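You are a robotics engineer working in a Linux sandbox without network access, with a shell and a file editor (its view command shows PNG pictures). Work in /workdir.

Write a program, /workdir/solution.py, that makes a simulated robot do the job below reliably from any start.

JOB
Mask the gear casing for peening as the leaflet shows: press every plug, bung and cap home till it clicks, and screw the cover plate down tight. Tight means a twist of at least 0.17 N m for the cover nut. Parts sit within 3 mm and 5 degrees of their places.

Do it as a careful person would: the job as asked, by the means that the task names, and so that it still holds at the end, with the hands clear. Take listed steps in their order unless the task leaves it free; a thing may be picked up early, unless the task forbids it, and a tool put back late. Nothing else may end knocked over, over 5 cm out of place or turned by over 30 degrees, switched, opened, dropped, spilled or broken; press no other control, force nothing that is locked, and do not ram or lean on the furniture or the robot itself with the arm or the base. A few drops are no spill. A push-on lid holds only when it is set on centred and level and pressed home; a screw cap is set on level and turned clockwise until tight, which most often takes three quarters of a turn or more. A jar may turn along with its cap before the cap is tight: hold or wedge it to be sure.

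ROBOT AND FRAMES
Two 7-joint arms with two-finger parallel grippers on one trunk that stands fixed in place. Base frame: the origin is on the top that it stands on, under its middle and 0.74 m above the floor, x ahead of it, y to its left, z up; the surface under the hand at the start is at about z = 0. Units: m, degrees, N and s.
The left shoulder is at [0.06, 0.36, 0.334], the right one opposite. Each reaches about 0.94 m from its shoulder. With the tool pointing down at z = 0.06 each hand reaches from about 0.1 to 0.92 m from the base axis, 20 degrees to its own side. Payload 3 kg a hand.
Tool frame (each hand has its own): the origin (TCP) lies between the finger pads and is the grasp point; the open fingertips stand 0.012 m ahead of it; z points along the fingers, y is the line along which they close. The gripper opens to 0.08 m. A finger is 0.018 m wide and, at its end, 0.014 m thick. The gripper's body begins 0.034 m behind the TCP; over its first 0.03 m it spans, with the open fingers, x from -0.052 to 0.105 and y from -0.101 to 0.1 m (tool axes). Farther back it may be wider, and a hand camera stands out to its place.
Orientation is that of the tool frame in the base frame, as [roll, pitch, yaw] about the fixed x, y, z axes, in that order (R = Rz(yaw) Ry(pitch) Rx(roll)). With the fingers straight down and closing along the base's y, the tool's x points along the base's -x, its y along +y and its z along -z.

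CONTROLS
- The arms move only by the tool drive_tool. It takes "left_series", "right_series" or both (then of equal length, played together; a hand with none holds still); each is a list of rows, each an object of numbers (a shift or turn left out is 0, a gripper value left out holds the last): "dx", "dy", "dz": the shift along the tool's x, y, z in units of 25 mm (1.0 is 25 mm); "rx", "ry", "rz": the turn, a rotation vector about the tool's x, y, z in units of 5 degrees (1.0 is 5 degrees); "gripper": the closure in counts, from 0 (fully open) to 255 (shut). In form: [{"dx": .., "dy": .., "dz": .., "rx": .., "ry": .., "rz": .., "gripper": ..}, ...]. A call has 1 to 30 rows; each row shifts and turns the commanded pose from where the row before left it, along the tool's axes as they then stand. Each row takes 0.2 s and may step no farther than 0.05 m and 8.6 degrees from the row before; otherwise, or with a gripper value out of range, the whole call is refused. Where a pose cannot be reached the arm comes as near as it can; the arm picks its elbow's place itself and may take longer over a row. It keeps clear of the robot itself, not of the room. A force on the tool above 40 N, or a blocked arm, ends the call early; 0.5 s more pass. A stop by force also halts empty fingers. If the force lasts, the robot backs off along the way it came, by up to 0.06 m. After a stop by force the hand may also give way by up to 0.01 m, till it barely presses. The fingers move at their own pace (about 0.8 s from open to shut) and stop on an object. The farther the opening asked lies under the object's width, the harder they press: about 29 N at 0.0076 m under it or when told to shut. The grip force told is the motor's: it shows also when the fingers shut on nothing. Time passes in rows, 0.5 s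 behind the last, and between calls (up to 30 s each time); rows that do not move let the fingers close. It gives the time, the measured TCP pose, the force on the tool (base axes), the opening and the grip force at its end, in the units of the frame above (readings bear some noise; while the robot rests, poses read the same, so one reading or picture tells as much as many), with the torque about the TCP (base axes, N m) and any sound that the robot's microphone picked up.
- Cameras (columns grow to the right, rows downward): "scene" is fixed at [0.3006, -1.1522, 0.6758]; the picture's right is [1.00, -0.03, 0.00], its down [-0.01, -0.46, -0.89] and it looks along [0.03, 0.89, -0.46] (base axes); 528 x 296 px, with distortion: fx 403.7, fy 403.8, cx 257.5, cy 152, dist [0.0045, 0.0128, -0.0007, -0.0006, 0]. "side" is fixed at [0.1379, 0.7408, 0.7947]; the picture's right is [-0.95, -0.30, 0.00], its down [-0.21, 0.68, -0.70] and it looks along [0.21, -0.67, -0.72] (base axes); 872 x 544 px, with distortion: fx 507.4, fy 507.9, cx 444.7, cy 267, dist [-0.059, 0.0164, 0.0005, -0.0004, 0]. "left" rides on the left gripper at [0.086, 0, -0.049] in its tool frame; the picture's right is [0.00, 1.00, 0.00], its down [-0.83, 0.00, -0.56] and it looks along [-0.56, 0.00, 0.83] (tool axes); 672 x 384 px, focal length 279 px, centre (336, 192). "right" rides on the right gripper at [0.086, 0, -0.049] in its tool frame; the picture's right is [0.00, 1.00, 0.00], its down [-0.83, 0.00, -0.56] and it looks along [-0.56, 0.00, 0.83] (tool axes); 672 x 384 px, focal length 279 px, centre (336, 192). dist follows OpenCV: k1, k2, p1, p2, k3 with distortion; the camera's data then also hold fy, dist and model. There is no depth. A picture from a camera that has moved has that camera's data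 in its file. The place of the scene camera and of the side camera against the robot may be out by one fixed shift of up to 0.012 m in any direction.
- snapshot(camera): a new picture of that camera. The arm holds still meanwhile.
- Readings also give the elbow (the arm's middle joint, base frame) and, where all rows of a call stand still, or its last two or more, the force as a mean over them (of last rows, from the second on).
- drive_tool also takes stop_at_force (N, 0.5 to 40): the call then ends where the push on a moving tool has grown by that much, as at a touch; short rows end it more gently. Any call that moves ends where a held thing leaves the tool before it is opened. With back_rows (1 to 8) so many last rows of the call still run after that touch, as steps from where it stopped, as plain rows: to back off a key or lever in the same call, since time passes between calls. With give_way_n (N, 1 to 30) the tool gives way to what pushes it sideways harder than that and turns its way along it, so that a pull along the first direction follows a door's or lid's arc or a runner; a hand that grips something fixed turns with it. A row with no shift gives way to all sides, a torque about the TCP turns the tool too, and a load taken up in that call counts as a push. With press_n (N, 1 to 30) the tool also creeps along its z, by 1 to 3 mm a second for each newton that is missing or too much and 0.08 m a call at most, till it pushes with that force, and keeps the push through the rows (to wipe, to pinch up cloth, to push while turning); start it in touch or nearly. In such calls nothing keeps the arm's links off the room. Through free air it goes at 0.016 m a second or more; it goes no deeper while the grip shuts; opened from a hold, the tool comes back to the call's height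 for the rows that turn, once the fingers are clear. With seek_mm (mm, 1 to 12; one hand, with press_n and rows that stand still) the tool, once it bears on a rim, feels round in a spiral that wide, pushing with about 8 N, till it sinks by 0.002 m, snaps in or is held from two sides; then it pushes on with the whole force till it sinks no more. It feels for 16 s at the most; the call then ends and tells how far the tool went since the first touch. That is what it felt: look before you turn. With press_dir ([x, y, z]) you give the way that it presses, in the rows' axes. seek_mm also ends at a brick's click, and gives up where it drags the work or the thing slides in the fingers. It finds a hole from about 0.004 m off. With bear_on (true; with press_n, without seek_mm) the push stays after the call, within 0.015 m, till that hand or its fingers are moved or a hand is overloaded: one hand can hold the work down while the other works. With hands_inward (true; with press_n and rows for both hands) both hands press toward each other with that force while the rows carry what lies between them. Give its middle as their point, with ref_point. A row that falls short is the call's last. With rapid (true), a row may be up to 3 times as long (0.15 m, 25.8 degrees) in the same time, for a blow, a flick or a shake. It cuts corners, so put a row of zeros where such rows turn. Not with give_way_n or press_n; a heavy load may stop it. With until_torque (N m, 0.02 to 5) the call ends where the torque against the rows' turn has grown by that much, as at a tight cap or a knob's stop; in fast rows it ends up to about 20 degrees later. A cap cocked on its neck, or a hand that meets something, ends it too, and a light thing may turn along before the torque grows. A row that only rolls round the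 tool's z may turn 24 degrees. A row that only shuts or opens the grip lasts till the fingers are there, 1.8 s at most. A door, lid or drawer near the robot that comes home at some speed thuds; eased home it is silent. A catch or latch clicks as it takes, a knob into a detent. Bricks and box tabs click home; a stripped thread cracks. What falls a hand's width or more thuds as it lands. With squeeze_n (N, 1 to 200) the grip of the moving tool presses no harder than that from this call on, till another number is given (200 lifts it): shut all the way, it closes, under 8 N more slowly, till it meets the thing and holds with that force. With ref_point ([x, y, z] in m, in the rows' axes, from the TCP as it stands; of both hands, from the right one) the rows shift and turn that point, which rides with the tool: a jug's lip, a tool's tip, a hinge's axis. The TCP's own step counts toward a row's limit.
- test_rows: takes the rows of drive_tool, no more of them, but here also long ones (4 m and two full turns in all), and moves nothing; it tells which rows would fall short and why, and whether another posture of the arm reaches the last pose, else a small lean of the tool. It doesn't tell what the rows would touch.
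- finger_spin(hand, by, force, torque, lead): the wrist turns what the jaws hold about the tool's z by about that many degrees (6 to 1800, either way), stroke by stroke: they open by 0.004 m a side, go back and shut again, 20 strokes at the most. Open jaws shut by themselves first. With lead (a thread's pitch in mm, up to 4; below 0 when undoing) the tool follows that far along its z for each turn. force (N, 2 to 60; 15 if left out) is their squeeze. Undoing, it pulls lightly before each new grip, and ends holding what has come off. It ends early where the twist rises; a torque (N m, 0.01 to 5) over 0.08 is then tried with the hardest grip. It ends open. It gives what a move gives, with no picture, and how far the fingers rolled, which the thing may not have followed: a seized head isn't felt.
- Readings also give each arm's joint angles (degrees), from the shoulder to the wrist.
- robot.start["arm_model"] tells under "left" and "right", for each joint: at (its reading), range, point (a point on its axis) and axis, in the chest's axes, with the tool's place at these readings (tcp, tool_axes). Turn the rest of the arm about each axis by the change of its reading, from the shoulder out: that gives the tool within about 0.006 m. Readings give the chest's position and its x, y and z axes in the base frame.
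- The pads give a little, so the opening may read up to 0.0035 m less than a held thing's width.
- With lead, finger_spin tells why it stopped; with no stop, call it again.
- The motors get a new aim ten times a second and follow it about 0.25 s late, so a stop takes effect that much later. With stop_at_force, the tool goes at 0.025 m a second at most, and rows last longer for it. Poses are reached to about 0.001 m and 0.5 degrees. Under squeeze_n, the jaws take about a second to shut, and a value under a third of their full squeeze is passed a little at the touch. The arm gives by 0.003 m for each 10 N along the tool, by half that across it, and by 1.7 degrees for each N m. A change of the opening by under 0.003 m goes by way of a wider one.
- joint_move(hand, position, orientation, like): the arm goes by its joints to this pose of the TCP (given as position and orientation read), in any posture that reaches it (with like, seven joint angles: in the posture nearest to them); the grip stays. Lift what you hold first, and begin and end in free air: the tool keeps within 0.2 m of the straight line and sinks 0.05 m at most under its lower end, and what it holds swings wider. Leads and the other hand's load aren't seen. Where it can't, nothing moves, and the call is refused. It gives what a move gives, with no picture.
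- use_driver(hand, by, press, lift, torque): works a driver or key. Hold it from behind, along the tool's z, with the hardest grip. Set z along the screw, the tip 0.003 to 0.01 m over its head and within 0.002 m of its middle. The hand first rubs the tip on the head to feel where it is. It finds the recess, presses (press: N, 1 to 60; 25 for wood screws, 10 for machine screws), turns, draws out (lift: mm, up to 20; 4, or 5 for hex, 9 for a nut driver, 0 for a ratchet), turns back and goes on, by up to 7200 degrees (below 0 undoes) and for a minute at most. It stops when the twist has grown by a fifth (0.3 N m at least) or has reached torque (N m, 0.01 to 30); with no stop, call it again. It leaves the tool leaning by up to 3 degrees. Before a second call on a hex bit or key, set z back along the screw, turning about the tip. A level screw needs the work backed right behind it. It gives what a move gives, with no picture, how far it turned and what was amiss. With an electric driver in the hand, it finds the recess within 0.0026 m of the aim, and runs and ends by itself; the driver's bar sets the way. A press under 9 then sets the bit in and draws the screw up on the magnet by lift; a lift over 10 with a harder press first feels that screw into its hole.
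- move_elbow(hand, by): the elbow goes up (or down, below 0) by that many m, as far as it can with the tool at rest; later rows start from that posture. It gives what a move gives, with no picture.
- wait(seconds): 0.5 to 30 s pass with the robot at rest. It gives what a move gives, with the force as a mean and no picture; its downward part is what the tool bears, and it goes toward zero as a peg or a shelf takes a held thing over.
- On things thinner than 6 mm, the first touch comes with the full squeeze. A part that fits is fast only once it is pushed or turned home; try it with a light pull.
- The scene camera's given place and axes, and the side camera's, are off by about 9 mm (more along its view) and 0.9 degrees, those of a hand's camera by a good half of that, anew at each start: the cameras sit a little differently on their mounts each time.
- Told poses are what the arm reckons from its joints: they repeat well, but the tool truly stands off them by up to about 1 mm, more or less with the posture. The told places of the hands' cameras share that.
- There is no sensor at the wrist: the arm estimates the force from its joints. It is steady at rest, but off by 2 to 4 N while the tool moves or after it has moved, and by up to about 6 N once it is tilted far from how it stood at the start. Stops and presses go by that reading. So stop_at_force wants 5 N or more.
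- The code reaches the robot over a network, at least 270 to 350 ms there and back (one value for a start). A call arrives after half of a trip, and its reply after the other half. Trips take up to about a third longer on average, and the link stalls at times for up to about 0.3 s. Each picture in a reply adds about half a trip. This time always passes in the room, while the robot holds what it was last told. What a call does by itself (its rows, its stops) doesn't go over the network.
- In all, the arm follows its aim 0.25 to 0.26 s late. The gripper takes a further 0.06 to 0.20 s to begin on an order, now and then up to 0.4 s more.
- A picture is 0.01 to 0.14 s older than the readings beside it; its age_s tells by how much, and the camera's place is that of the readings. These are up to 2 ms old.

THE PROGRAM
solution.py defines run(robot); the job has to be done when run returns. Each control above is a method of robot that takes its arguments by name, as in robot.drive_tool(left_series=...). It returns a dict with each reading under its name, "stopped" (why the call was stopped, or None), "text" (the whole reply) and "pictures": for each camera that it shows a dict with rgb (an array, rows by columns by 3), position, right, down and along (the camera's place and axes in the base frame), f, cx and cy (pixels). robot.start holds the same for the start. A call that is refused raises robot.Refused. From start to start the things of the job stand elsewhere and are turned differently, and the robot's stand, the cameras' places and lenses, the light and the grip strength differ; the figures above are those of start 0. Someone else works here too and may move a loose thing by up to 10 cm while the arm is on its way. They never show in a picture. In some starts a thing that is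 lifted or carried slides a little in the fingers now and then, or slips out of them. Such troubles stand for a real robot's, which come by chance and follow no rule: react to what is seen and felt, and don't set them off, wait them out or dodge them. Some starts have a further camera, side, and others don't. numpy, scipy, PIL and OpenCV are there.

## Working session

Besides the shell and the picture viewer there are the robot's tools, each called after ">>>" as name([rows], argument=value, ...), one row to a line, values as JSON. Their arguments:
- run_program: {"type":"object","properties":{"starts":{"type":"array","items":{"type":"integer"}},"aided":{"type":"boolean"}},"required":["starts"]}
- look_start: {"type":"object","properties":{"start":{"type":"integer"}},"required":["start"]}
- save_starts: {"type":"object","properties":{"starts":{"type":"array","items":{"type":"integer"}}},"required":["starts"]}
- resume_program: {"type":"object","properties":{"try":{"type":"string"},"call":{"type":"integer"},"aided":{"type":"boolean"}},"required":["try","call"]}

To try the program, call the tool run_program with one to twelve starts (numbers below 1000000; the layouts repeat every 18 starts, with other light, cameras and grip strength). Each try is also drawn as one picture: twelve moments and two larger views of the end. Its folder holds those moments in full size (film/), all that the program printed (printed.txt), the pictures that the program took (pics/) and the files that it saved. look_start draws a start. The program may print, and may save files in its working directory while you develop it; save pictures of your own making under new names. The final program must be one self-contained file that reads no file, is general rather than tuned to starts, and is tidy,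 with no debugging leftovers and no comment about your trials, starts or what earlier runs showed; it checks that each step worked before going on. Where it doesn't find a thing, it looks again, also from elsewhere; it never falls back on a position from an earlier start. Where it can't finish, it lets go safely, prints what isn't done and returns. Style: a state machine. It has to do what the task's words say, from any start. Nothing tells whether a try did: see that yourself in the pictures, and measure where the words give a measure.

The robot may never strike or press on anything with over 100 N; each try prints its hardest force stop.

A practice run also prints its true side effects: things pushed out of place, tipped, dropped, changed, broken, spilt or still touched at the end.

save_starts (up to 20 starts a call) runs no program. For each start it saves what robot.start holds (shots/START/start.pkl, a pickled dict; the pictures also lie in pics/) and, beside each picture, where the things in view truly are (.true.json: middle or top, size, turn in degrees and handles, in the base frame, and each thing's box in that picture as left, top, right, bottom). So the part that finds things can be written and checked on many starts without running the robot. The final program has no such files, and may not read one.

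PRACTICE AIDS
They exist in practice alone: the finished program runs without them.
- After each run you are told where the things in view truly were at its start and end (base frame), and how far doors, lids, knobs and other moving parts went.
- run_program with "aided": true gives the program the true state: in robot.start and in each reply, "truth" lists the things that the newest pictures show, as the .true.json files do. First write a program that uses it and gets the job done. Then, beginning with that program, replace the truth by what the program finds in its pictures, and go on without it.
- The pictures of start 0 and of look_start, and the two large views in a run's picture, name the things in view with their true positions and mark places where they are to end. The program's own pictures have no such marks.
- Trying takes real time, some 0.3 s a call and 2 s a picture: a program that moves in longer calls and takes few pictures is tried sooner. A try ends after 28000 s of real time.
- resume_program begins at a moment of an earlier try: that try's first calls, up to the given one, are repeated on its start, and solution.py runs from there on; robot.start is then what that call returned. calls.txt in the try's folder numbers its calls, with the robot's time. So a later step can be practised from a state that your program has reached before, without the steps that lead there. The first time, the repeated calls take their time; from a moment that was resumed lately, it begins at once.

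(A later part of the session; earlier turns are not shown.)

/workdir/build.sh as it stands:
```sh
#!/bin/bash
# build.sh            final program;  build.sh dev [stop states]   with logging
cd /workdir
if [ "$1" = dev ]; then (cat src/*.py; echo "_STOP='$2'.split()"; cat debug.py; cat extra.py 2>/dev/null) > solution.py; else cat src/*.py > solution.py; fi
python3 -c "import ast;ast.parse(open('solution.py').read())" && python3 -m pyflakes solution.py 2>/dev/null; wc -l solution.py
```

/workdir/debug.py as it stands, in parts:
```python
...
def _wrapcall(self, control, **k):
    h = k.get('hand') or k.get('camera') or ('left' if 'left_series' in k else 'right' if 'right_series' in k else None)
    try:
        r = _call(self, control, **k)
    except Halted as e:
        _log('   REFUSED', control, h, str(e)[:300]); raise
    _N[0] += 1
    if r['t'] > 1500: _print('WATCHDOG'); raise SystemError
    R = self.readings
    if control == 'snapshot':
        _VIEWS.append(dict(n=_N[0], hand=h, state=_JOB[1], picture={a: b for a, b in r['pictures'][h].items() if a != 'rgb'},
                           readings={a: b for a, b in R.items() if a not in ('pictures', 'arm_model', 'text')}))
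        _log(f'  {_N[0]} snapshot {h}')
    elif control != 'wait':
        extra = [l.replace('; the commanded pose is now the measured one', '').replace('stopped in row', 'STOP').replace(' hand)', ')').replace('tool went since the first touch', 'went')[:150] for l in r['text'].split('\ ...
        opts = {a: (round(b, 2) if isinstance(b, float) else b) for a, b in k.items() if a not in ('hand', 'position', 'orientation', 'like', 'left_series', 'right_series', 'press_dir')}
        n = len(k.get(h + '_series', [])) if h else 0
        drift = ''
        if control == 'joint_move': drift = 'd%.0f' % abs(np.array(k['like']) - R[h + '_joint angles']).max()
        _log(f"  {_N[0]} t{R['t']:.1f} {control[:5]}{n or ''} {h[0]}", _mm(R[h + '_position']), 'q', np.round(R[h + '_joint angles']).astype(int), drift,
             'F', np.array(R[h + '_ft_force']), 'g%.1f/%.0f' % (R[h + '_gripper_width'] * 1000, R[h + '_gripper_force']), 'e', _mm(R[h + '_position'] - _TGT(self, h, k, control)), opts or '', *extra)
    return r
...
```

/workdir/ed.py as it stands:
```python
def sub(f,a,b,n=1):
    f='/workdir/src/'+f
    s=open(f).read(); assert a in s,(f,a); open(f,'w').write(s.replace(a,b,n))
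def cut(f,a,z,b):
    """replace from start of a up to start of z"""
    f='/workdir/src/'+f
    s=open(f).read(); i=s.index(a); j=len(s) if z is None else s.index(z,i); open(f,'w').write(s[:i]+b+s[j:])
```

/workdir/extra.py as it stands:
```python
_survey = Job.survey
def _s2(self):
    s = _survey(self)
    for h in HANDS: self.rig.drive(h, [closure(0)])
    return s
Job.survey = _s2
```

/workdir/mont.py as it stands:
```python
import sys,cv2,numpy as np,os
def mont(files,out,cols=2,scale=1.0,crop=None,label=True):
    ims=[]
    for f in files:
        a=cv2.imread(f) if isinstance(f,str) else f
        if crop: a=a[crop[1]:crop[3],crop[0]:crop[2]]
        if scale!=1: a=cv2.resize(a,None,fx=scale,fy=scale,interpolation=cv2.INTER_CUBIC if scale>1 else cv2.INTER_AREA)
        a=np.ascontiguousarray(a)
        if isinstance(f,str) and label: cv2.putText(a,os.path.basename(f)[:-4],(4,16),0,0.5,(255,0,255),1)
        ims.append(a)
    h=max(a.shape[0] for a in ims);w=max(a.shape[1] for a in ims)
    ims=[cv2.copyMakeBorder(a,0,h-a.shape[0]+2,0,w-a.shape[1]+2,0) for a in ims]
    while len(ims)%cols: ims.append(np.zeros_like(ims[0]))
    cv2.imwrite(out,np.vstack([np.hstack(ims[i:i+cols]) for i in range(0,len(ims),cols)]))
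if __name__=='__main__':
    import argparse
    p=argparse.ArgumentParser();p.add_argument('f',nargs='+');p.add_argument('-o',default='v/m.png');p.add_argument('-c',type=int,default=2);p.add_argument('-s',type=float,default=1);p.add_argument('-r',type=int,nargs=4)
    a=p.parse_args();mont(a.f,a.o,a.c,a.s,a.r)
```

```bash
cd /workdir && cat src/g_plan.py src/h_rig.py
```

```text
# --------------------------------------------------------------- planning

TRAVEL_HEIGHTS = (0.15, 0.21, 0.28)
PARKED = np.array([-55.0, -15, 0, 125, 0, 70, -20])
COLUMN, WRIST, PALM = slice(0, 7), slice(16, None), slice(25, None)   # groups of the arm's balls
SPACE_CELL = 10 * MM
PAD_HALF = np.array([8.5, 1, 11.5]) * MM
# From tight to roomy: play round the fingers and under them, round the body and under it,
# and how much wider than the part the fingers open (mm); then the cost of having no more room.
PLAYS = ((0, 0.7, 4, 2, 8, 2.5), (2, 0.9, 5, 3, 10, 0.8), (3, 1.1, 7, 6, 14, 0.3), (6, 1.3, 10, 10, 18, 0.0))
BODY_SKIN = np.vstack([box_skin(low, high, 7 * MM) for low, high in HAND_BOXES])


def gaps(balls, radii, others, other_radii):
    """For each posture, the least gap between two sets of balls."""
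    apart = np.linalg.norm(balls[:, :, None] - others[..., None, :, :], axis=-1)
    return (apart - radii[:, None] - other_radii).min((1, 2))


@lru_cache
def finger_skin(shut, wide):
    """Points round the space that the fingers sweep between two openings."""
    slices = []
    for z in np.arange(12, -38, -2) * MM:
        half, inner, outer = (np.interp(-z, -FINGER_SHAPE[:, 0], column) for column in FINGER_SHAPE.T[1:])
        points = box_skin(np.array([-half, shut / 2 + inner, z - MM]), np.array([half, wide / 2 + outer, z]), 2 * MM)
        rim = (abs(points[:, 0]) == half) | np.isin(points[:, 1], (points[:, 1].min(), points[:, 1].max()))
        slices.append(points[(points[:, 2] == z) & (rim | (not slices))])
    return np.vstack([np.vstack(slices) * [1, side, 1] for side in (-1, 1)])


@dataclass
class Grip:
    """A way to hold a part: the tool's pose in the part's frame."""
    cost: float
    tilt: float
    tool: Pose


@lru_cache
def grips_of(kind):
    """The grips on a kind of part, the best first: straight, centred and along much of the handle."""
    low, high, _ = kind.handle - kind.length / 2
    line = np.outer(np.arange(low + MM / 4, high, MM / 2), UP)
    grips = []
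    for tilt, side, rise in product(range(-70, 71, 7), np.arange(-12, 13, 1.5), np.arange(7.6, 30, 1.5)):
        tool = Pose(np.array([side * MM, 0, low + rise * MM]), pointing_down(0, tilt))
        held = (abs(tool.local(line)) < PAD_HALF).all(1).sum() / 2
        if held > 5:
            grips.append(Grip((tilt / 55) ** 2 + 0.6 * bool(tilt) + abs(side) / 10 + 14 / held, tilt, tool))
    return sorted(grips, key=lambda grip: grip.cost)


def spins_of(kind):
    """The turns about a part's axis in which it can be gripped."""
    return turn(2, (90, 270) if kind is PLATE else np.arange(0, 360, 15))


@dataclass
class Stance:
    """Where a hand works, how wide it opens there, and the posture above it from which it comes down."""
    cost: float
    tool: Pose
    opening: float
    above: np.ndarray


@dataclass
class Plan:
    """How one part gets to a seat, or to a free spot if there is no seat."""
    cost: float
    hand: str
    part: Part
    seat: Seat
    target: Pose
    pick: Stance
    place: Stance


class Space:
    """The free space of the arms, over a height map; the arm that doesn't work stands parked."""

    def __init__(self, arms, heights):
        self.arms, self.heights = arms, heights
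        step = round(SPACE_CELL / MM)
        coarse = heights.reshape(heights.shape[0] // step, step, -1, step).max((1, 3))
        self.distance = distance_transform_edt(np.arange(0, 0.7, SPACE_CELL) > coarse[..., None], SPACE_CELL)

    def clearance(self, hand, joints, other=PARKED, travelling=True):
        """For each posture, how much more room it leaves than it must."""
        arm, second = self.arms[hand], self.arms[other_hand(hand)]
        balls = arm.balls(joints)
        cells = (balls - np.r_[BENCH[0] + SPACE_CELL / 2, 0]) / SPACE_CELL
        room = map_coordinates(self.distance, cells.transpose(2, 0, 1), order=1, mode="nearest") - BALL_RADIUS
        room[:, PALM] = np.minimum(room, balls[..., 2] - BALL_RADIUS - 0.05)[:, PALM] - 0.015 if travelling else 1
        fixed = np.vstack([arm.foot, MAST_BALLS, second.foot, np.c_[second.balls(other)[0], BALL_RADIUS]])
        return np.min([room[:, 8:].min(1) - 0.014,
                       gaps(balls[:, 8:], BALL_RADIUS[8:], fixed[:, :3], fixed[:, 3]) - 0.021,
                       gaps(balls[:, WRIST], BALL_RADIUS[WRIST], balls[:, COLUMN], BALL_RADIUS[COLUMN]) - 0.021], 0)

    def posture(self, hand, tool, near, heights=None):
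        """The easiest posture for a pose and its cost, or None.

        With heights, it is the posture at one of them from which the hand can come straight down.
        """
        arm = self.arms[hand]
        low, margin = arm.postures(tool)
        low, margin = low[margin > 5], margin[margin > 5]
        efforts = ((low[:, 2] / 80) ** 2 + (low[:, 4] / 90) ** 2 + np.maximum(20 - margin, 0) / 10
                   + np.maximum(25 - abs(low[:, 5]), 0) / 15 + np.maximum(100 - low[:, 3], 0) / 50)
        for height in (heights or tool.p[2:]) if len(low) else ():
            high, margin = arm.postures(Pose(np.r_[tool.p[:2], height], tool.R))
            high = high[margin > 5]
            changes = np.linalg.norm(high[:, None] - low, axis=2)
            follows, change = changes.argmin(1), changes.min(1)
            costs = efforts[follows] + change / 100 + abs(high - near).max(1) / 400
            order = [i for i in costs.argsort() if change[i] < 50]
            for some in (order[:8], order[8::3]):
                spare = self.clearance(hand, low[follows[some]], travelling=False) if some else np.zeros(0)
                if (spare > 0).any():
                    spare = np.minimum(spare, self.clearance(hand, high[some]))
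                    totals = np.where(spare > 0, costs[some] + np.maximum(0.025 - spare, 0) / 0.02, np.inf)
                    if totals.min() < np.inf:
                        return high[some[totals.argmin()]], totals.min()
        return None, np.inf

    def route(self, hand, start, goal, other):
        """Postures that lead from one to another by straight moves of the joints, or None."""
        least = min(0.0, *self.clearance(hand, np.array([start, goal]), other)) - 0.004

        def free(a, b):
            way = np.linspace(a, b, int(abs(a - b).max() / 3) + 2)
            return all(self.clearance(hand, some, other).min() > least for some in (way[::5], way))

        if free(start, goal):
            return [goal]
        arm, random = self.arms[hand], np.random.default_rng(0)
        for spread in (6, 12, 24, 40):
            stops = start + np.outer(random.random(120), goal - start) + random.normal(0, spread, (120, 7))
            stops = np.clip(stops, arm.low + 8, arm.high - 8)
            stops = stops[self.clearance(hand, stops, other) > 0.015]
            stops = sorted(stops, key=lambda stop: np.linalg.norm(stop - start) + np.linalg.norm(stop - goal))[:30]
            firsts = [stop for stop in stops if free(start, stop)]
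            lasts = [stop for stop in stops if free(stop, goal)]
            for first, last in sorted(product(firsts, lasts), key=lambda pair: np.linalg.norm(pair[0] - pair[1]))[:40]:
                if free(first, last):
                    return [first, goal] if first is last else [first, last, goal]
        return None

    def viewpoints(self, point, joints):
        """A hand, and two of its postures from which its camera sees a point from different sides."""
        options = []
        for hand in HANDS:
            found = []
            for yaw, height in product(range(0, 360, 30), TRAVEL_HEIGHTS):
                back = 0.6 * (height - point[2]) - 0.06
                tool = Pose(np.r_[point[:2], height] - turn(2, yaw)[:, 0] * back, pointing_down(yaw))
                posture, cost = self.posture(hand, tool, joints[hand])
                found.append((cost + 10 * height, yaw, posture))
            options += [(a[0] + b[0] + 2 * abs(np.cos(np.radians(a[1] - b[1]))), hand, [a[2], b[2]])
                        for a, b in combinations(found, 2) if a[1] != b[1]]
        cost, hand, postures = min(options, key=lambda option: option[0])
        return hand, postures if cost < np.inf else []


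class Planner:
    """Chooses hand, grip and postures for one part."""

    def __init__(self, space, room, part, joints):
        self.space, self.room, self.part, self.joints = space, room, part, joints
        heights = room.heights(without=part)
        if part.kind is not PLATE:                      # the fingers must also miss its own flange
            skin = skin_of(part.kind)
            flange = part.pose.place(skin[np.hypot(skin[:, 0], skin[:, 1]) > part.kind.handle[2] + MM])
            np.maximum.at(heights, cells_of(flange), flange[:, 2])
        self.widened = [heights]
        for shape in (cv2.MORPH_RECT, cv2.MORPH_CROSS) * 5:
            self.widened.append(cv2.dilate(self.widened[-1], cv2.getStructuringElement(shape, (3, 3))))
        self._postures = {}

    def play(self, positions, rotations, chosen):
        """For the chosen poses of the tool, which of PLAYS it has on its way straight down; else -1."""
        width = self.part.kind.width
        levels, alive = np.full(len(positions), -1), chosen[rotations[chosen, 2, 2] < -0.3]
        for level, (beside, under, around, below, wider, _) in enumerate(PLAYS):
            fingers = finger_skin(width, width + wider * MM)
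            for stride, (skin, play, drop) in product((23, 1), ((fingers, beside, under), (BODY_SKIN, around, below))):
                if not len(alive):
                    return levels
                points = skin[::stride] @ rotations[alive].transpose(0, 2, 1) + positions[alive, None]
                alive = alive[(points[..., 2] - self.widened[play][cells_of(points)]).min(1) > drop * MM]
            levels[alive] = level
        return levels

    def stances(self, hands, pose, grip, like=None):
        """For each hand that has one, its best stance with that grip on the part at a pose.

        If `like` is given, only stances that are turned about as that pose count.
        """
        frames = pose.R @ spins_of(self.part.kind)
        positions, rotations = frames @ grip.tool.p + pose.p, frames @ grip.tool.R
        known = [self._postures.setdefault((*pose.p, *pose.R[:, 2], grip.tilt, spin), {})
                 for spin in range(len(frames))]
        hopeful = np.array([any(postures.get(hand, (0, 0))[1] < np.inf for hand in hands) for postures in known])
        if like is not None:
            hopeful &= turn_between(rotations, like.R) < 17
        levels = self.play(positions, rotations, np.nonzero(hopeful)[0])
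        best = {}
        for hand, spin in product(hands, np.argsort(-levels, kind="stable")[:(levels >= 0).sum()]):
            *_, wider, cost = PLAYS[levels[spin]]
            if hand in best and cost + 0.25 > best[hand].cost:
                continue
            tool = Pose(positions[spin], rotations[spin])
            if hand not in known[spin]:
                known[spin][hand] = self.space.posture(hand, tool, self.joints[hand], TRAVEL_HEIGHTS)
            above, effort = known[spin][hand]
            if cost + effort < (best[hand].cost if hand in best else np.inf):
                best[hand] = Stance(cost + effort, tool, self.part.kind.width + wider * MM, above)
        return best

    def plan(self, targets, hands=HANDS, like=None):
        """The best plan to bring the part to one of the targets (seat, pose, cost), or None."""
        best, enough, tried = None, np.inf, Counter()
        for grip in grips_of(self.part.kind):
            if grip.cost > enough:
                break
            picks = self.stances(hands, self.part.pose, grip, like) if tried[grip.tilt] < 6 else {}
            tried[grip.tilt] += bool(picks)
            for seat, target, extra in targets:
                bound = best.cost - grip.cost - extra - 0.25 if best else np.inf
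                able = [hand for hand in picks if picks[hand].cost < bound]
                for hand, place in (self.stances(able, target, grip) if able else {}).items():
                    cost = grip.cost + extra + picks[hand].cost + place.cost
                    if not best or cost < best.cost:
                        best = Plan(cost, hand, self.part, seat, target, picks[hand], place)
                        enough = (grip.cost + cost + extra - 1.2) / 2
        return best

    def way_down(self, hand, held):
        """A plan to put the part, which is held already, on a free spot; or None."""
        grip = Grip(0, 0, held.inverse())
        plans = [Plan(extra + place.cost, hand, self.part, None, target, None, place)
                 for _, target, extra in self.free_spots() for place in self.stances([hand], target, grip).values()]
        return min(plans, key=lambda plan: plan.cost, default=None)

    def free_spots(self):
        """Targets on open stretches of the mat: the part upright, or else less tilted than it is."""
        kind = self.part.kind
        taken = (self.space.heights[::10, ::10] > 0) | self.room.barred[::10, ::10]
        open_by = distance_transform_edt(~taken) * 10 * MM
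        x, y = np.meshgrid(*(BENCH[0, i] + np.arange(taken.shape[i]) * 10 * MM for i in (0, 1)), indexing="ij")
        targets = []
        for side in (-1, 1):
            worth = np.minimum(open_by, 0.09) - 0.25 * np.hypot(x - 0.42, (y - 0.25 * side) / 2)
            cell = np.unravel_index(worth.argmax(), worth.shape)
            axes = [axis for axis in resting_axes(kind)
                    if axis[2] == 1 or angle_between(axis, UP) < self.part.tilt - 25]
            for axis in axes:
                middle = np.array([x[cell], y[cell], lowest_of(kind, axis) + 0.5 * MM])
                targets.append((None, pose_along(middle, axis), angle_between(axis, UP) / 30))
        return targets


# ------------------------------------------------------------------ moving

ROW_NAMES = ("dx", "dy", "dz", "rx", "ry", "rz")
ROW_TIME, ROW_SHIFT, ROW_TURN, MOST_ROWS = 0.2, 25 * MM, 5.0, 30
FULL_OPENING = 80 * MM
CONTACT_SPEED, CAREFUL_SPEED, FREE_SPEED = 0.008, 0.025, 0.15


class Halted(Exception):
    """A move was refused, found no way, or was stopped by something."""


def closure(opening):
    """A row that only moves the fingers."""
    return {"gripper": round(255 * (1 - np.clip(opening / FULL_OPENING, 0, 1)))}


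def step_of(row):
    """The shift and turn that a row stands for."""
    values = np.array([row.get(name, 0.0) for name in ROW_NAMES])
    return Pose(values[:3] * ROW_SHIFT, from_rotvec(np.radians(values[3:] * ROW_TURN)))


def rows_between(start, end, speed, opening=None):
    """Rows along the straight line between two poses."""
    shift, spin = (end.p - start.p) @ start.R, to_rotvec(start.R.T @ end.R)
    count = int(np.ceil(max(np.linalg.norm(shift) / (speed * ROW_TIME), np.degrees(np.linalg.norm(spin)) / 7) - 0.01))
    fingers = {} if opening is None else closure(opening)
    return [dict(zip(ROW_NAMES, np.r_[shift @ from_rotvec(spin * row / count) / ROW_SHIFT / count,
                                      np.degrees(spin) / ROW_TURN / count].tolist()), **fingers)
            for row in range(count)]


def twist(degrees, step, lead=0.0):
    """Rows that turn the tool clockwise about its z, while it follows a thread of that lead."""
    count = int(abs(degrees) / step) + 1
    return [{"rz": degrees / count / ROW_TURN, "dz": degrees / count / 360 * lead / ROW_SHIFT}] * count


class Rig:
    """The robot: its readings, its hand cameras and its moves."""

    def __init__(self, robot):
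        self.robot, self.readings = robot, dict(robot.start)
        chest = np.array(robot.start["chest position"])
        self.arms = {hand: Arm(hand, robot.start["arm_model"][hand], chest) for hand in HANDS}
        self.cameras = {hand: Camera(hand, robot.start["pictures"][hand], self.tool(hand)) for hand in HANDS}
        self.aims = {hand: self.tool(hand) for hand in HANDS}      # the commanded poses, from which rows start

    def call(self, control, **arguments):
        try:
            reply = getattr(self.robot, control)(**arguments)
        except self.robot.Refused as refusal:
            raise Halted(str(refusal)) from None
        self.readings.update(reply)
        return reply

    def tool(self, hand):
        axes = Rotation.from_euler("xyz", self.readings[f"{hand}_orientation"], degrees=True).as_matrix()
        return Pose(np.array(self.readings[f"{hand}_position"]), axes)

    def opening(self, hand):
        return self.readings[f"{hand}_gripper_width"]

    @property
    def joints(self):
        return {hand: np.array(self.readings[f"{hand}_joint angles"]) for hand in HANDS}

    def view(self, hand, picture):
        """A picture that was taken at the present readings."""
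        camera, balls = self.cameras[hand], [MAST_BALLS]
        for name, arm in self.arms.items():
            links = np.c_[arm.balls(self.joints[name])[0], BALL_RADIUS]
            balls += [arm.foot, links[:WRIST.start] if name == hand else links]
        tool = Pose(self.tool(hand).p, axes_of(picture) @ camera.told.R.T)
        return View(camera, tool, self.opening(hand), picture["rgb"], np.vstack(balls))

    def look(self, hand):
        return self.view(hand, self.call("snapshot", camera=hand)["pictures"][hand])

    def drive(self, hand, rows, **options):
        """Plays rows till they end or are stopped; the reply's text holds that of all calls."""
        text = ""
        for first in range(0, len(rows), MOST_ROWS):
            some = rows[first:first + MOST_ROWS]
            reply = self.call("drive_tool", **{f"{hand}_series": some}, **options)
            text += reply["text"]
            self.aims[hand] = reduce(Pose.then, map(step_of, some), self.aims[hand])
            if reply["stopped"] or "press_n" in options or self.lag(hand) > 15 * MM:
                self.aims[hand] = self.tool(hand)
                break
        return {**reply, "text": text}

    def lag(self, hand):
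        return np.linalg.norm(self.tool(hand).p - self.aims[hand].p)

    def glide(self, hand, pose, opening=None):
        """Moves straight to a pose through free air, while the fingers go to that opening."""
        reply = self.drive(hand, rows_between(self.aims[hand], pose, FREE_SPEED, opening) + [{}])
        if reply["stopped"] or np.linalg.norm(self.tool(hand).p - pose.p) > 5 * MM:
            raise Halted(reply["stopped"] or "the hand fell short")

    def lower(self, hand, pose, slow_over, force, opening=None):
        """Moves over a pose and straight down to it, slowly at the end; a push of that force ends it."""
        drop = max(self.aims[hand].p[2] - pose.p[2] - 4 * MM, 0)
        over, near = pose.shifted(UP * drop), pose.shifted(UP * min(slow_over, drop))
        rows = (rows_between(self.aims[hand], over, CAREFUL_SPEED if drop > slow_over else CONTACT_SPEED, opening)
                + rows_between(over, near, CAREFUL_SPEED) + rows_between(near, pose, CONTACT_SPEED))
        return self.drive(hand, rows + [{}], stop_at_force=force)

    def lift(self, hand, height, opening=None):
        """Moves straight up to that height, once the fingers are at that opening."""
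        aim = self.aims[hand]
        rows = [] if opening is None else [closure(opening)]
        if aim.p[2] < height - MM:
            rows += rows_between(aim, Pose(np.r_[aim.p[:2], height], aim.R), FREE_SPEED) + [{}]
        if rows:
            self.drive(hand, rows)

    def travel(self, hand, goal, space):
        """Brings an arm into a posture by a way that is clear of the room and of the robot."""
        start = self.joints[hand]
        if abs(start - goal).max() < 3:
            return
        route = space.route(hand, start, goal, self.joints[other_hand(hand)])
        if route is None:
            raise Halted("there is no clear way")
        for stop in route:
            self._swing(hand, stop)

    def _swing(self, hand, joints, halvings=2):
        """A straight move of the joints; one that is refused is tried in halves."""
        pose = self.arms[hand].tool(joints)
        try:
            reply = self.call("joint_move", hand=hand, position=pose.p.tolist(), like=joints.tolist(),
                              orientation=Rotation.from_matrix(pose.R).as_euler("xyz", degrees=True).tolist())
        except Halted:
            if not halvings:
                raise
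            for stop in ((self.joints[hand] + joints) / 2, joints):
                self._swing(hand, stop, halvings - 1)
        else:
            self.aims[hand] = self.tool(hand) if reply["stopped"] else pose
            if reply["stopped"]:
                raise Halted(reply["stopped"])
```

```bash
cd /workdir && cat src/i_job.py; cat dev.py; cat all.txt | head -60
```

```text
# ---------------------------------------------------------- state machine

class State(Enum):
    SURVEY = auto()      # map the bench, calibrate the cameras, find the parts
    CHOOSE = auto()      # plan the next part of the leaflet
    SEARCH = auto()      # look for parts again, from other places
    EXAMINE = auto()     # look at one part closely from two sides
    APPROACH = auto()    # go over the part and see that it is still there
    GRIP = auto()
    CARRY = auto()       # go over its place and see how it sits in the fingers
    SET = auto()         # put it on its seat and drive it home
    LAY = auto()         # put it on a free spot, to grip it better from there
    RELEASE = auto()
    TIGHTEN = auto()     # screw a nut down
    RECOVER = auto()     # get the hand clear after a halted move
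    INSPECT = auto()     # look over the finished casing
    FINISH = auto()
    DONE = auto()


# Poses for the survey: x, y to the hand's own side, z, tilt.
WIDE_VIEWS = ((0.38, 0.52, 0.30, 34), (0.40, 0.46, 0.30, 6), (0.40, 0.14, 0.30, 8), (0.33, 0.17, 0.27, 45))
LOOK_HEIGHT = 0.05                     # how far over its goal the hand stops to look
PRESS_FORCES = (22, 32)
THREAD_PITCH, NUT_START = 1 * MM, 6.3 * MM      # a nut's thread takes so far over its seat
SNUG_TORQUE, TIGHT_TORQUE = 0.2, 0.24
STROKE_ANGLE, MOST_STROKES = 270, 24
STROKE_START = {"left": 85, "right": -175}      # of the last joint
MOST_TRIES, MOST_SEARCHES, MOST_HALTS = 5, 3, 25


class Job:
    """Each state is the method of its name, which gives the next state."""

    def __init__(self, robot):
        self.rig, self.room = Rig(robot), Room()
        self.space = Space(self.rig.arms, self.room.heights())
        self.hand = HANDS[0]
        self.part = self.plan = None
        self.held = None               # the pose of the held part in the tool frame
        self.searches = self.halts = self.inspections = 0
        self.random = np.random.default_rng(0)

    def run(self):
        state = State.SURVEY
        while state is not State.DONE:
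            try:
                state = getattr(self, state.name.lower())()
            except Halted as halt:
                print(f"{state.name.lower()}: {halt}")
                self.halts += 1
                ending = state is State.FINISH or self.halts > MOST_HALTS
                state = State.DONE if state is State.FINISH else State.FINISH if ending else State.RECOVER
        missing = [seat.kind.name for seat in self.room.seats if not seat.done]
        print(f"Not done: {', '.join(missing)}." if missing else "The casing is masked.")

    # -- helpers

    def go(self, hand, posture):
        """Parks the other arm, and brings this one into a posture."""
        self.hand = hand
        self.rig.travel(other_hand(hand), PARKED, self.space)
        self.rig.travel(hand, posture, self.space)

    def view_from(self, hand, posture):
        self.go(hand, posture)
        self.rig.call("wait", seconds=0.5)
        return self.rig.look(hand)

    def views_from(self, hand, poses):
        """Pictures from those of the poses that the hand can reach."""
        views = []
        for pose in poses:
            posture, _ = self.space.posture(hand, pose, self.rig.joints[hand])
            if posture is not None:
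                views.append(self.view_from(hand, posture))
        return views

    def wide_views(self, hand, scatter):
        side = self.rig.arms[hand].side
        offsets = self.random.uniform(-1, 1, (len(WIDE_VIEWS), 3)) * [0.05, 0.08, 60] * scatter
        return self.views_from(hand, [Pose(np.array([x + dx, side * y + 0.04 + dy, z]), pointing_down(yaw, tilt))
                                      for (x, y, z, tilt), (dx, dy, yaw) in zip(WIDE_VIEWS, offsets)])

    def casing_views(self, hand, yaws):
        middle = self.room.casing.p + UP * 0.2
        return self.views_from(hand, [Pose(middle + turn(2, yaw)[:, 0] * 0.01, pointing_down(yaw, 18)) for yaw in yaws])

    def remap(self):
        self.space = Space(self.rig.arms, self.room.heights())

    def planner(self, part):
        return Planner(self.space, self.room, part, self.rig.joints)

    def rise(self, opening=None):
        """Sets the fingers, and lifts the working hand straight up to where it may travel."""
        for height in TRAVEL_HEIGHTS:
            self.rig.lift(self.hand, height, opening)
            joints, opening = self.rig.joints, None
            if self.space.clearance(self.hand, joints[self.hand][None], joints[other_hand(self.hand)])[0] > -0.005:
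                break

    def holding(self):
        """Whether the fingers are shut on something as wide as the part."""
        return abs(self.rig.opening(self.hand) + MM - self.part.kind.width) < 3 * MM

    def let_go(self):
        """Opens the fingers a little, and lifts the hand."""
        self.held = None
        self.rise(self.part.kind.width + 8 * MM)

    def lost(self):
        """The part isn't between the fingers any more."""
        print(f"The {self.part.kind.name} has left the fingers.")
        self.let_go()
        return State.SEARCH

    # -- looking

    def survey(self):
        rig, room = self.rig, self.room
        views = [] if self.halts else [rig.view(hand, rig.robot.start["pictures"][hand]) for hand in HANDS]
        for hand in HANDS:
            tool = rig.tool(hand)
            rig.glide(hand, Pose(np.array([min(tool.p[0], 0.42), tool.p[1], max(tool.p[2], 0.34)]), tool.R))
        close = []
        for hand in ("right", "left"):
            views += self.wide_views(hand, scatter=bool(self.halts))
            room.casing = room.casing or find_casing(views, room.seats)
            if room.casing is None:
                raise Halted("the casing doesn't show")
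            close += self.casing_views(hand, (-75, 0, 75))
        casing, misfit = calibrate(close + views, room.seats, room.casing)
        room.casing = casing if misfit < 0.6 else None
        if room.casing is None or not room.furnish(views + close):
            raise Halted("the pictures don't fit the casing and its leaflet")
        room.surveyed = True
        room.detect(views + close)
        room.detect_plate(views + close)
        return State.CHOOSE

    def search(self):
        self.searches += 1
        self.remap()
        views = self.casing_views(self.hand, (-60, 60))
        for hand in (self.hand, other_hand(self.hand)):
            views += self.wide_views(hand, scatter=self.searches > 1)
        self.room.loose = []
        self.room.detect(views)
        if not self.room.seats[0].filled:
            self.room.detect_plate(views)
        return State.CHOOSE

    def examine(self):
        self.part.examined = True
        hand, postures = self.space.viewpoints(self.part.pose.p, self.rig.joints)
        for posture in postures:
            self.room.review(self.view_from(hand, posture))
        return State.CHOOSE

    def inspect(self):
        self.inspections += 1
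        views = self.casing_views(self.hand, (-50, 50))
        for seat in self.room.seats:
            pose = self.room.seat_pose(seat)
            if seat.done and not any(self.room.shows_at(view, seat.kind, pose) for view in views):
                print(f"A {seat.kind.name} is off its seat.")
                self.room.clear(seat)
                return State.SEARCH
        return State.FINISH

    # -- choosing

    def choose(self):
        room = self.room
        self.remap()
        waiting = [seat for seat in room.seats if not seat.done and seat.tries < MOST_TRIES
                   and (seat.kind is not NUT or room.seats[0].done)]
        if not waiting:
            return State.INSPECT if self.inspections < 3 else State.FINISH
        seats = [seat for seat in waiting if seat.kind is waiting[0].kind]
        if seats[0].filled:
            return State.TIGHTEN if self.aim_at_nut(seats[0]) else State.CHOOSE
        parts = sorted((part for part in room.loose if part.kind is seats[0].kind), key=self.urgency)
        for part in parts:
            if not part.examined and (part.tilt > 6 or len(part.sights) < 2):
                self.part = part
                return State.EXAMINE
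        for part, to_seat in self.moves_for(parts):
            planner = self.planner(part)
            self.plan = planner.plan([(seat, room.seat_pose(seat), seat.tries) for seat in seats if not seat.filled]
                                     if to_seat else planner.free_spots())
            if self.plan:
                self.part = part
                (self.plan.seat or seats[0]).tries += 1 if to_seat else 0.5
                return State.APPROACH
        if self.searches < MOST_SEARCHES:
            return State.SEARCH
        for seat in seats:
            seat.tries = MOST_TRIES
        self.searches = 0
        return State.CHOOSE

    def urgency(self, part):
        """Lying parts come first, as few seats suit their grips; then the parts near the working hand."""
        return part.tilt < 30, abs(part.pose.p[1] - self.rig.arms[self.hand].shoulder[1])

    def moves_for(self, parts):
        """What to try in turn: a part to its seat, a part to a free spot, a neighbour out of the way."""
        yield from product(parts, [True])
        yield from product(parts, [False])
        for part, neighbour in product(parts, self.room.loose):
            if neighbour not in parts and np.linalg.norm(neighbour.pose.p - part.pose.p) < 0.07:
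                yield neighbour, False

    # -- fetching

    def approach(self):
        rig, plan = self.rig, self.plan
        self.go(plan.hand, plan.pick.above)
        rig.glide(plan.hand, plan.pick.tool.shifted(UP * LOOK_HEIGHT), opening=plan.pick.opening)
        before = self.part.pose
        self.room.review(rig.look(plan.hand))
        self.plan = None
        if self.part in self.room.loose and np.linalg.norm(self.part.pose.p - before.p) < 8 * MM:
            self.plan = self.planner(self.part).plan([(plan.seat, plan.target, 0)], [plan.hand], plan.pick.tool)
        if self.plan:
            return State.GRIP
        self.rise()
        return State.CHOOSE

    def grip(self):
        rig, part, pick = self.rig, self.part, self.plan.pick
        touched = rig.lower(self.hand, pick.tool, 5 * MM, 10, pick.opening)["stopped"]
        tool = rig.tool(self.hand)
        if touched and tool.p[2] > pick.tool.p[2] + 2 * MM:
            print(f"The fingers touched something on the way to the {part.kind.name}.")
        else:
            rig.drive(self.hand, [closure(0)])
            if self.holding():
                self.held = squared(tool.inverse().then(part.pose), part.kind)
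                self.room.loose.remove(part)
                self.rise()
                return State.CARRY
            print(f"The fingers didn't get the {part.kind.name}.")
        self.rise(pick.opening)
        part.examined = False
        return State.EXAMINE

    def carry(self):
        rig, plan, kind = self.rig, self.plan, self.part.kind
        self.go(self.hand, plan.place.above)
        over = kind.entry - kind.seated + 15 * MM if plan.seat else LOOK_HEIGHT
        rig.glide(self.hand, plan.place.tool.shifted(UP * over))
        view = rig.look(self.hand)
        if not self.holding():
            return self.lost()
        seen = self.room.in_hand(view, kind, view.tool.then(self.held))
        if seen:
            self.held = view.tool.inverse().then(seen)
        if not plan.seat:
            return State.LAY
        self.shift = casing_shift(view, self.room.seats, self.room.casing)
        return State.SET

    # -- putting on

    def tool_for(self, target):
        """The tool's pose that brings the held part to a target, turned as little as may be."""
        part = self.rig.tool(self.hand).then(self.held)
        if self.part.kind is PLATE:
            turned = min(target.R @ turn(2, (0, 180)), key=lambda axes: turn_between(axes, part.R))
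            return Pose(target.p, turned).then(self.held.inverse())
        return leaned(part, target.p, target.R[:, 2]).then(self.held.inverse())

    def set(self):
        rig, seat, kind = self.rig, self.plan.seat, self.part.kind
        home = self.tool_for(self.plan.target.shifted(self.shift))
        seated = self.slip_on(home) if kind in (PLATE, NUT) else self.press_home(home)
        if not self.holding():
            return self.lost()
        if seated:
            return State.RELEASE
        print(f"The {kind.name} didn't go home.")
        seat.tries += 1
        self.rise()
        return State.CARRY if seat.tries % 3 else State.RECOVER

    def height_over(self, home):
        return self.rig.tool(self.hand).p[2] - home.p[2]

    def feel_in(self, force):
        """Eases off, and lets the held part feel its way in, straight down."""
        self.rig.lift(self.hand, self.rig.tool(self.hand).p[2] + 3 * MM)
        down = self.rig.tool(self.hand).R.T @ -UP
        return self.rig.drive(self.hand, [{}] * 10, press_n=force, seek_mm=3, press_dir=down.tolist())

    def slip_on(self, home):
        """Lowers the plate over its studs, or a nut onto the start of its thread."""
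        kind = self.part.kind
        rest = home.shifted(UP * NUT_START * (kind is NUT))
        self.rig.lower(self.hand, rest.shifted(-UP * 1.5 * MM), kind.entry - kind.seated + 4 * MM, 7)
        if self.height_over(rest) > 1.5 * MM:
            self.feel_in(6)
        return self.height_over(rest) < 2 * MM

    def press_home(self, home):
        """Presses till the part clicks; where it meets the rim, it feels its way in first."""
        kind = self.part.kind
        for force in PRESS_FORCES:
            deep = home.shifted(-UP * force * 0.27 * MM)
            reply = self.rig.lower(self.hand, deep, kind.entry - kind.seated + home.p[2] - deep.p[2] + 2 * MM, force)
            if "snap" in reply["text"] or self.height_over(home) > 5 * MM and "snap" in self.feel_in(12)["text"]:
                return True
            home = Pose(np.r_[self.rig.tool(self.hand).p[:2], home.p[2]], home.R)
        return False

    def release(self):
        room, seat = self.room, self.plan.seat
        self.let_go()
        view = self.rig.look(self.hand)
        pose = self.plan.target.shifted(UP * NUT_START * (seat.kind is NUT))
        if not room.shows_at(view, seat.kind, pose):
            print(f"The {seat.kind.name} didn't stay on its seat.")
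            return State.SEARCH
        room.fitted.append(Part(seat.kind, pose))
        seat.filled, seat.done = True, seat.kind is not NUT
        self.searches = 0
        room.review(view)
        return State.CHOOSE

    def lay(self):
        self.rig.lower(self.hand, self.tool_for(self.plan.target).shifted(-UP * MM), 6 * MM, 6)
        self.part = Part(self.part.kind, self.rig.tool(self.hand).then(self.held))
        self.room.loose.append(self.part)
        self.let_go()
        return State.EXAMINE

    # -- screwing

    def aim_at_nut(self, seat):
        """Plans a grip from straight above on the nut at this seat, at the start of a stroke."""
        seat.tries += 1
        self.part = self.room.part_on(seat)
        options = []
        for hand, yaw in product(HANDS, range(0, 360, 10)):
            tool = Pose(self.part.pose.p + UP * (16 * MM - NUT.length / 2), pointing_down(yaw))
            above, cost = self.space.posture(hand, tool, self.rig.joints[hand], TRAVEL_HEIGHTS)
            if above is not None:
                options.append((cost + abs(above[6] - STROKE_START[hand]) / 30, hand, tool, above))
        if options:
            cost, hand, tool, above = min(options, key=lambda option: option[0])
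            stance = Stance(cost, tool, NUT.width + 10 * MM, above)
            self.plan = Plan(cost, hand, self.part, seat, self.room.seat_pose(seat), stance, stance)
        return bool(options)

    def stroke(self, start, degrees, step, torque):
        """Turns the nut, then opens, goes back to the start of the stroke and grips again.

        Gives how far it turned, and whether the torque stopped it.
        """
        rig, hand = self.rig, self.hand
        wrist = rig.joints[hand][6]
        stopped = bool(rig.drive(hand, twist(degrees, step, THREAD_PITCH), until_torque=torque)["stopped"])
        if stopped:
            rolled = abs(rig.joints[hand][6] - wrist)
            degrees = rolled + wrap(heading(start.R[:, 0]) - heading(rig.tool(hand).R[:, 0]) - rolled)
        back = twist(-degrees, 23)
        there = reduce(Pose.then, map(step_of, back), rig.aims[hand])
        rig.drive(hand, [closure(self.plan.pick.opening)] + back + rows_between(there, start, CAREFUL_SPEED)
                  + [{}, closure(0)])
        return degrees, stopped

    def tighten(self):
        rig, plan, hand = self.rig, self.plan, self.plan.hand
        self.go(hand, plan.pick.above)
        rig.glide(hand, plan.pick.tool.shifted(UP * 25 * MM), plan.pick.opening)
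        start = plan.pick.tool.shifted(casing_shift(rig.look(hand), self.room.seats, self.room.casing))
        rig.lower(hand, start, 3 * MM, 10)
        rig.drive(hand, [closure(0)])
        travel, turned, stops = self.part.pose.p[2] - plan.target.p[2], 0.0, 0
        for _ in range(MOST_STROKES):
            if stops == 3 or turned > 10 * 360 or not self.holding():
                break
            sunk = min(travel, (turned + STROKE_ANGLE * (not stops)) / 360 * THREAD_PITCH)
            degrees, stopped = self.stroke(start.shifted(-UP * sunk),
                                           *((45, 3, TIGHT_TORQUE) if stops else (STROKE_ANGLE, 23, SNUG_TORQUE)))
            turned, stops = turned + degrees, stops + 1 if stopped else 0
        self.let_go()
        self.part.pose = plan.target
        plan.seat.done = stops == 3 and self.room.shows_at(rig.look(hand), NUT, plan.target)
        return State.CHOOSE

    # -- troubles and the end

    def recover(self):
        if not self.room.surveyed:
            return State.SURVEY
        if self.held is None:
            self.rise()
            return State.CHOOSE
        if not self.holding():
            return self.lost()
        self.rise()
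        self.part.pose = self.rig.tool(self.hand).then(self.held)
        self.plan = self.planner(self.part).way_down(self.hand, self.held)
        if self.plan is None:
            raise Halted("there is no place to put the part down")
        return State.CARRY

    def finish(self):
        if self.held is not None:
            tool = self.rig.tool(self.hand)
            self.rig.lower(self.hand, Pose(np.r_[tool.p[:2], 10 * MM], tool.R), 1, 6)
            self.let_go()
        self.rise()
        self.go(self.hand, PARKED)
        return State.DONE


def run(robot):
    Job(robot).run()
import glob,pickle,json,sys,time
_src=''.join(open(f).read() for f in sorted(glob.glob('/workdir/src/*.py')))
open('/workdir/v/all_src.py','w').write(_src)
exec(compile(_src,'/workdir/v/all_src.py','exec'))
from mont import mont
np.set_printoptions(suppress=True,precision=2,linewidth=170)
def tool_of(d,h): return Pose(np.array(d[h+'_position']),Rotation.from_euler('xyz',d[h+'_orientation'],degrees=True).as_matrix())
def load_old(files,s):
    st=pickle.load(open(f'/workdir/shots/{s}/start.pkl','rb'))
    cams={h:Camera(h,st['pictures'][h],tool_of(st,h)) for h in HANDS}
    V=[]
    for f in files:
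        for d in pickle.load(open(f,'rb')):
            h=d['cam']
            if h not in HANDS: continue
            t=tool_of(d,h); c=Camera(h,d['pic'],Pose(np.zeros(3),np.eye(3))).told.then(cams[h].told.inverse())
            t=Pose(t.p,c.R)
            V.append(View(cams[h],t,d[h+'_gripper_width'],d['pic']['rgb']))
    return cams,V
def load_cal(s,extra=()):
    cams,V=load_old([f'/workdir/runs/010_start{s}/log.pkl',*extra],s)
    p,R,m=pickle.load(open('/workdir/v/cal.pkl','rb'))[s]
    for h in HANDS: cams[h].mount=Pose(*m[h])
    return cams,V,Pose(p,R)
def outline_on(rgb,mask,col=(255,0,255),s=1):
    a=cv2.resize(rgb,None,fx=s,fy=s,interpolation=cv2.INTER_CUBIC) if s!=1 else rgb.copy()
    m=cv2.resize(mask.astype(np.float32),None,fx=s,fy=s,interpolation=cv2.INTER_LINEAR)>0.5
    cs,_=cv2.findContours(m.astype(np.uint8),cv2.RETR_LIST,cv2.CHAIN_APPROX_NONE); cv2.drawContours(a,cs,-1,col,1); return a
def bgr(a): return np.ascontiguousarray(a[...,::-1])
def truth(s):
    T={}
    for f in glob.glob(f'/workdir/shots/{s}/pics/*.true.json'):
        for t in json.load(open(f))['things']: T[(t['name'],tuple(t['centre']))]=t
    return list(T.values())
KIND={k.name:k for k in KINDS}
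def rect(v,z,x0,x1,y0,y1,k=2,origin=(0,0),grid=20):
    X,Y=np.meshgrid(np.arange(x0,x1,1/k),np.arange(y0,y1,1/k),indexing='ij')
    px,d=v.project(np.stack([X/1000+origin[0],Y/1000+origin[1],X*0+z/1000],-1))
    a=cv2.remap(bgr(v.rgb),px[...,0].astype(np.float32),px[...,1].astype(np.float32),cv2.INTER_CUBIC)
    for x in range(-1000,1000,grid):
        if x0<=x<x1: a[int((x-x0)*k),::4]=(255,0,255); cv2.putText(a,str(x),(0,int((x-x0)*k)),0,0.35,(0,255,255))
        if y0<=x<y1: a[::4,int((x-y0)*k)]=(255,0,255); cv2.putText(a,str(x),(int((x-y0)*k),10),0,0.3,(0,255,255))
    return a
def compare(room,s):
    T=truth(s);used=set();out=[]
    for t in T:
        c=[(np.linalg.norm(p.pose.p-t['centre']),i) for i,p in enumerate(room.loose) if p.kind.name==t['name']]
        d,i=min(c) if c else (1,None)
        if d>0.02: out.append(f"MISS {t['name']} {t['centre']} t{t['tilt']}"); continue
        used.add(i);p=room.loose[i];e=(p.pose.p-t['centre'])*1000
        if d>0.0035 or abs(p.tilt-t['tilt'])>6: out.append(f"{t['name']} {t['centre']} e{np.round(e,1)} t{t['tilt']}/{p.tilt:.0f} n{len(p.sights)}")
    for i,p in enumerate(room.loose):
        if i not in used: out.append(f"extra {p.kind.name} {np.round(p.pose.p*1000)} t{p.tilt:.0f} n{len(p.sights)}")
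    return out
def hpic(room,h=None):
    h=room.heights() if h is None else h
    return cv2.applyColorMap(np.uint8(np.clip(np.sqrt(np.maximum(h,0)/0.2),0,1)*255),cv2.COLORMAP_TURBO)
--- 0 [0.526, 0.2535, 0.3809] [180.0, 0.1, 180.0] [0.5734, -0.2029, 0.2781] [-180.0, 0.0, 180.0] [0.0001, -0.0001, 0.3339]
   cover nut [0.161, -0.149, 0.008] [0.025, 0.025, 0.015] -14.0 0 [0.0, 0.015] 
   cover plate [0.292, -0.215, 0.009] [0.046, 0.102, 0.01] 0.0 0 [0.004, 0.014] 
   large bung [0.191, 0.071, 0.017] [0.052, 0.052, 0.033] -43.0 0 [0.0, 0.033] 
   small bung [0.502, -0.188, 0.017] [0.04, 0.04, 0.033] -125.0 0 [0.0, 0.033] 
   small plug [0.201, 0.272, 0.017] [0.016, 0.016, 0.033] -108.0 0 [0.0, 0.033] 
   small plug [0.232, 0.203, 0.027] [0.016, 0.016, 0.033] -162.0 0 [0.01, 0.043] 
   small plug [0.24, 0.361, 0.017] [0.016, 0.016, 0.033] -151.0 0 [0.0, 0.033] 
   small plug [0.268, 0.404, 0.017] [0.016, 0.016, 0.033] -66.0 0 [0.0, 0.033] 
   small plug [0.441, 0.446, 0.017] [0.016, 0.016, 0.033] -55.0 0 [0.0, 0.033] 
   small plug [0.515, 0.31, 0.017] [0.016, 0.016, 0.033] -19.0 0 [0.0, 0.033] 
   stud cap [0.179, -0.321, 0.011] [0.015, 0.015, 0.022] -56.0 0 [0.0, 0.022] 
   stud cap [0.247, -0.417, 0.011] [0.015, 0.015, 0.022] -49.0 0 [0.0, 0.022] 
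   stud cap [0.337, -0.414, 0.011] [0.015, 0.015, 0.022] -68.0 0 [0.0, 0.022] 
   stud cap [0.477, -0.073, 0.011] [0.015, 0.015, 0.022] 33.0 0 [0.0, 0.022] 
   wide plug [0.388, 0.484, 0.017] [0.023, 0.023, 0.033] 171.0 8 [-0.001, 0.036] 
   wide plug [0.394, 0.455, 0.013] [0.023, 0.023, 0.033] 74.0 74 [-0.004, 0.029] 
--- 1 [0.5124, 0.1706, 0.3569] [180.0, 0.0, 180.0] [0.4554, -0.2381, 0.3323] [180.0, 0.0, -179.9] [-0.0, 0.0002, 0.334]
   cover nut [0.503, -0.047, 0.008]  136.0 0 [0.0, 0.015] 
   cover plate [0.292, -0.265, 0.009]  0.0 0 [0.004, 0.014] 
   large bung [0.152, -0.069, 0.017]  17.0 0 [0.0, 0.033] 
   small bung [0.553, -0.31, 0.017]  -13.0 0 [0.0, 0.033] 
   small plug [0.207, 0.099, 0.017]  157.0 0 [0.0, 0.033] 
   small plug [0.218, 0.029, 0.017]  -54.0 0 [0.0, 0.033] 
   small plug [0.244, 0.372, 0.017]  27.0 0 [0.0, 0.033] 
   small plug [0.247, 0.419, 0.017]  103.0 0 [0.0, 0.033] 
   small plug [0.466, 0.286, 0.02]  -19.0 96 [0.007, 0.032] 
   small plug [0.513, 0.182, 0.017]  -136.0 0 [0.0, 0.033] 
   stud cap [0.209, -0.188, 0.011]  -20.0 0 [0.0, 0.022] 
   stud cap [0.254, -0.449, 0.011]  -89.0 0 [0.0, 0.022] 
   stud cap [0.484, 0.123, 0.011]  -171.0 0 [0.0, 0.022] 
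   stud cap [0.494, -0.196, 0.011]  -18.0 0 [0.0, 0.022] 
   wide plug [0.266, 0.192, 0.017]  -56.0 0 [0.0, 0.033] 
   wide plug [0.489, 0.232, 0.011]  -74.0 101 [-0.006, 0.027] 
--- 2 [0.4534, 0.5178, 0.381] [-180.0, 0.0, -179.9] [0.5728, 0.0099, 0.3097] [180.0, 0.0, -180.0] [0.0, -0.0001, 0.3338]
   cover nut [0.083, 0.115, 0.008]  28.0 0 [0.0, 0.015] 
   cover plate [0.32, -0.065, 0.009]  -84.0 0 [0.004, 0.014] 
   large bung [0.46, -0.027, 0.021]  178.0 0 [0.004, 0.037] 
   small bung [0.46, -0.144, 0.021]  73.0 0 [0.004, 0.037] 
   small plug [0.297, 0.455, 0.017]  -158.0 0 [0.0, 0.033] 
   small plug [0.336, 0.653, 0.008]  -176.0 96 [-0.005, 0.02] 
   small plug [0.414, 0.624, 0.029]  -12.0 0 [0.012, 0.045] 
   small plug [0.429, 0.486, 0.029]  -77.0 0 [0.012, 0.045] 
   small plug [0.456, 0.556, 0.029]  -102.0 0 [0.012, 0.045] 
   small plug [0.468, 0.599, 0.017]  134.0 0 [0.0, 0.033] 
   stud cap [0.192, -0.027, 0.011]  54.0 0 [0.0, 0.022] 
   stud cap [0.211, -0.212, 0.011]  39.0 0 [0.0, 0.022] 
   stud cap [0.38, -0.013, 0.015]  -148.0 0 [0.004, 0.026] 
   stud cap [0.482, 0.183, 0.011]  -41.0 0 [0.0, 0.022] 
   wide plug [0.385, 0.663, 0.017]  41.0 0 [0.0, 0.033] 
   wide plug [0.474, 0.377, 0.011]  -133.0 101 [-0.006, 0.027] 
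--- 3 [0.637, 0.209, 0.3055] [180.0, 0.1, -179.9] [0.491, -0.3124, 0.3004] [180.0, 0.0, -180.0] [-0.0, 0.0001, 0.3339]
   cover nut [0.575, -0.256, 0.008]  7.0 0 [0.0, 0.015] 
   cover plate [0.242, -0.143, 0.009]  131.0 0 [0.004, 0.014] 
   large bung [0.335, -0.369, 0.017]  160.0 0 [0.0, 0.033] 
   small bung [0.326, -0.189, 0.021]  -90.0 0 [0.004, 0.037] 
   small plug [0.157, 0.1, 0.017]  15.0 0 [0.0, 0.033] 
   small plug [0.187, 0.179, 0.027]  84.0 0 [0.01, 0.043] 
   small plug [0.203, 0.464, 0.017]  -131.0 0 [0.0, 0.033] 
   small plug [0.222, 0.297, 0.017]  57.0 0 [0.0, 0.033] 
```

```bash
cd /workdir && sed -i "s/if r\['t'\] > 1500/if self.readings['t'] > 1500/" debug.py && mv extra.py extra_grip.py && python3 - <<'E'
from ed import *
sub('i_job.py',"""        self.held = None               # the pose of the held part in the tool frame
""","""        self.held = None               # the pose of the held part in the tool frame
        self.shift = np.zeros(3)       # of the seat, as the hand's camera sees it from close by
""")
E
./build.sh dev
```

```text
2113 solution.py
```

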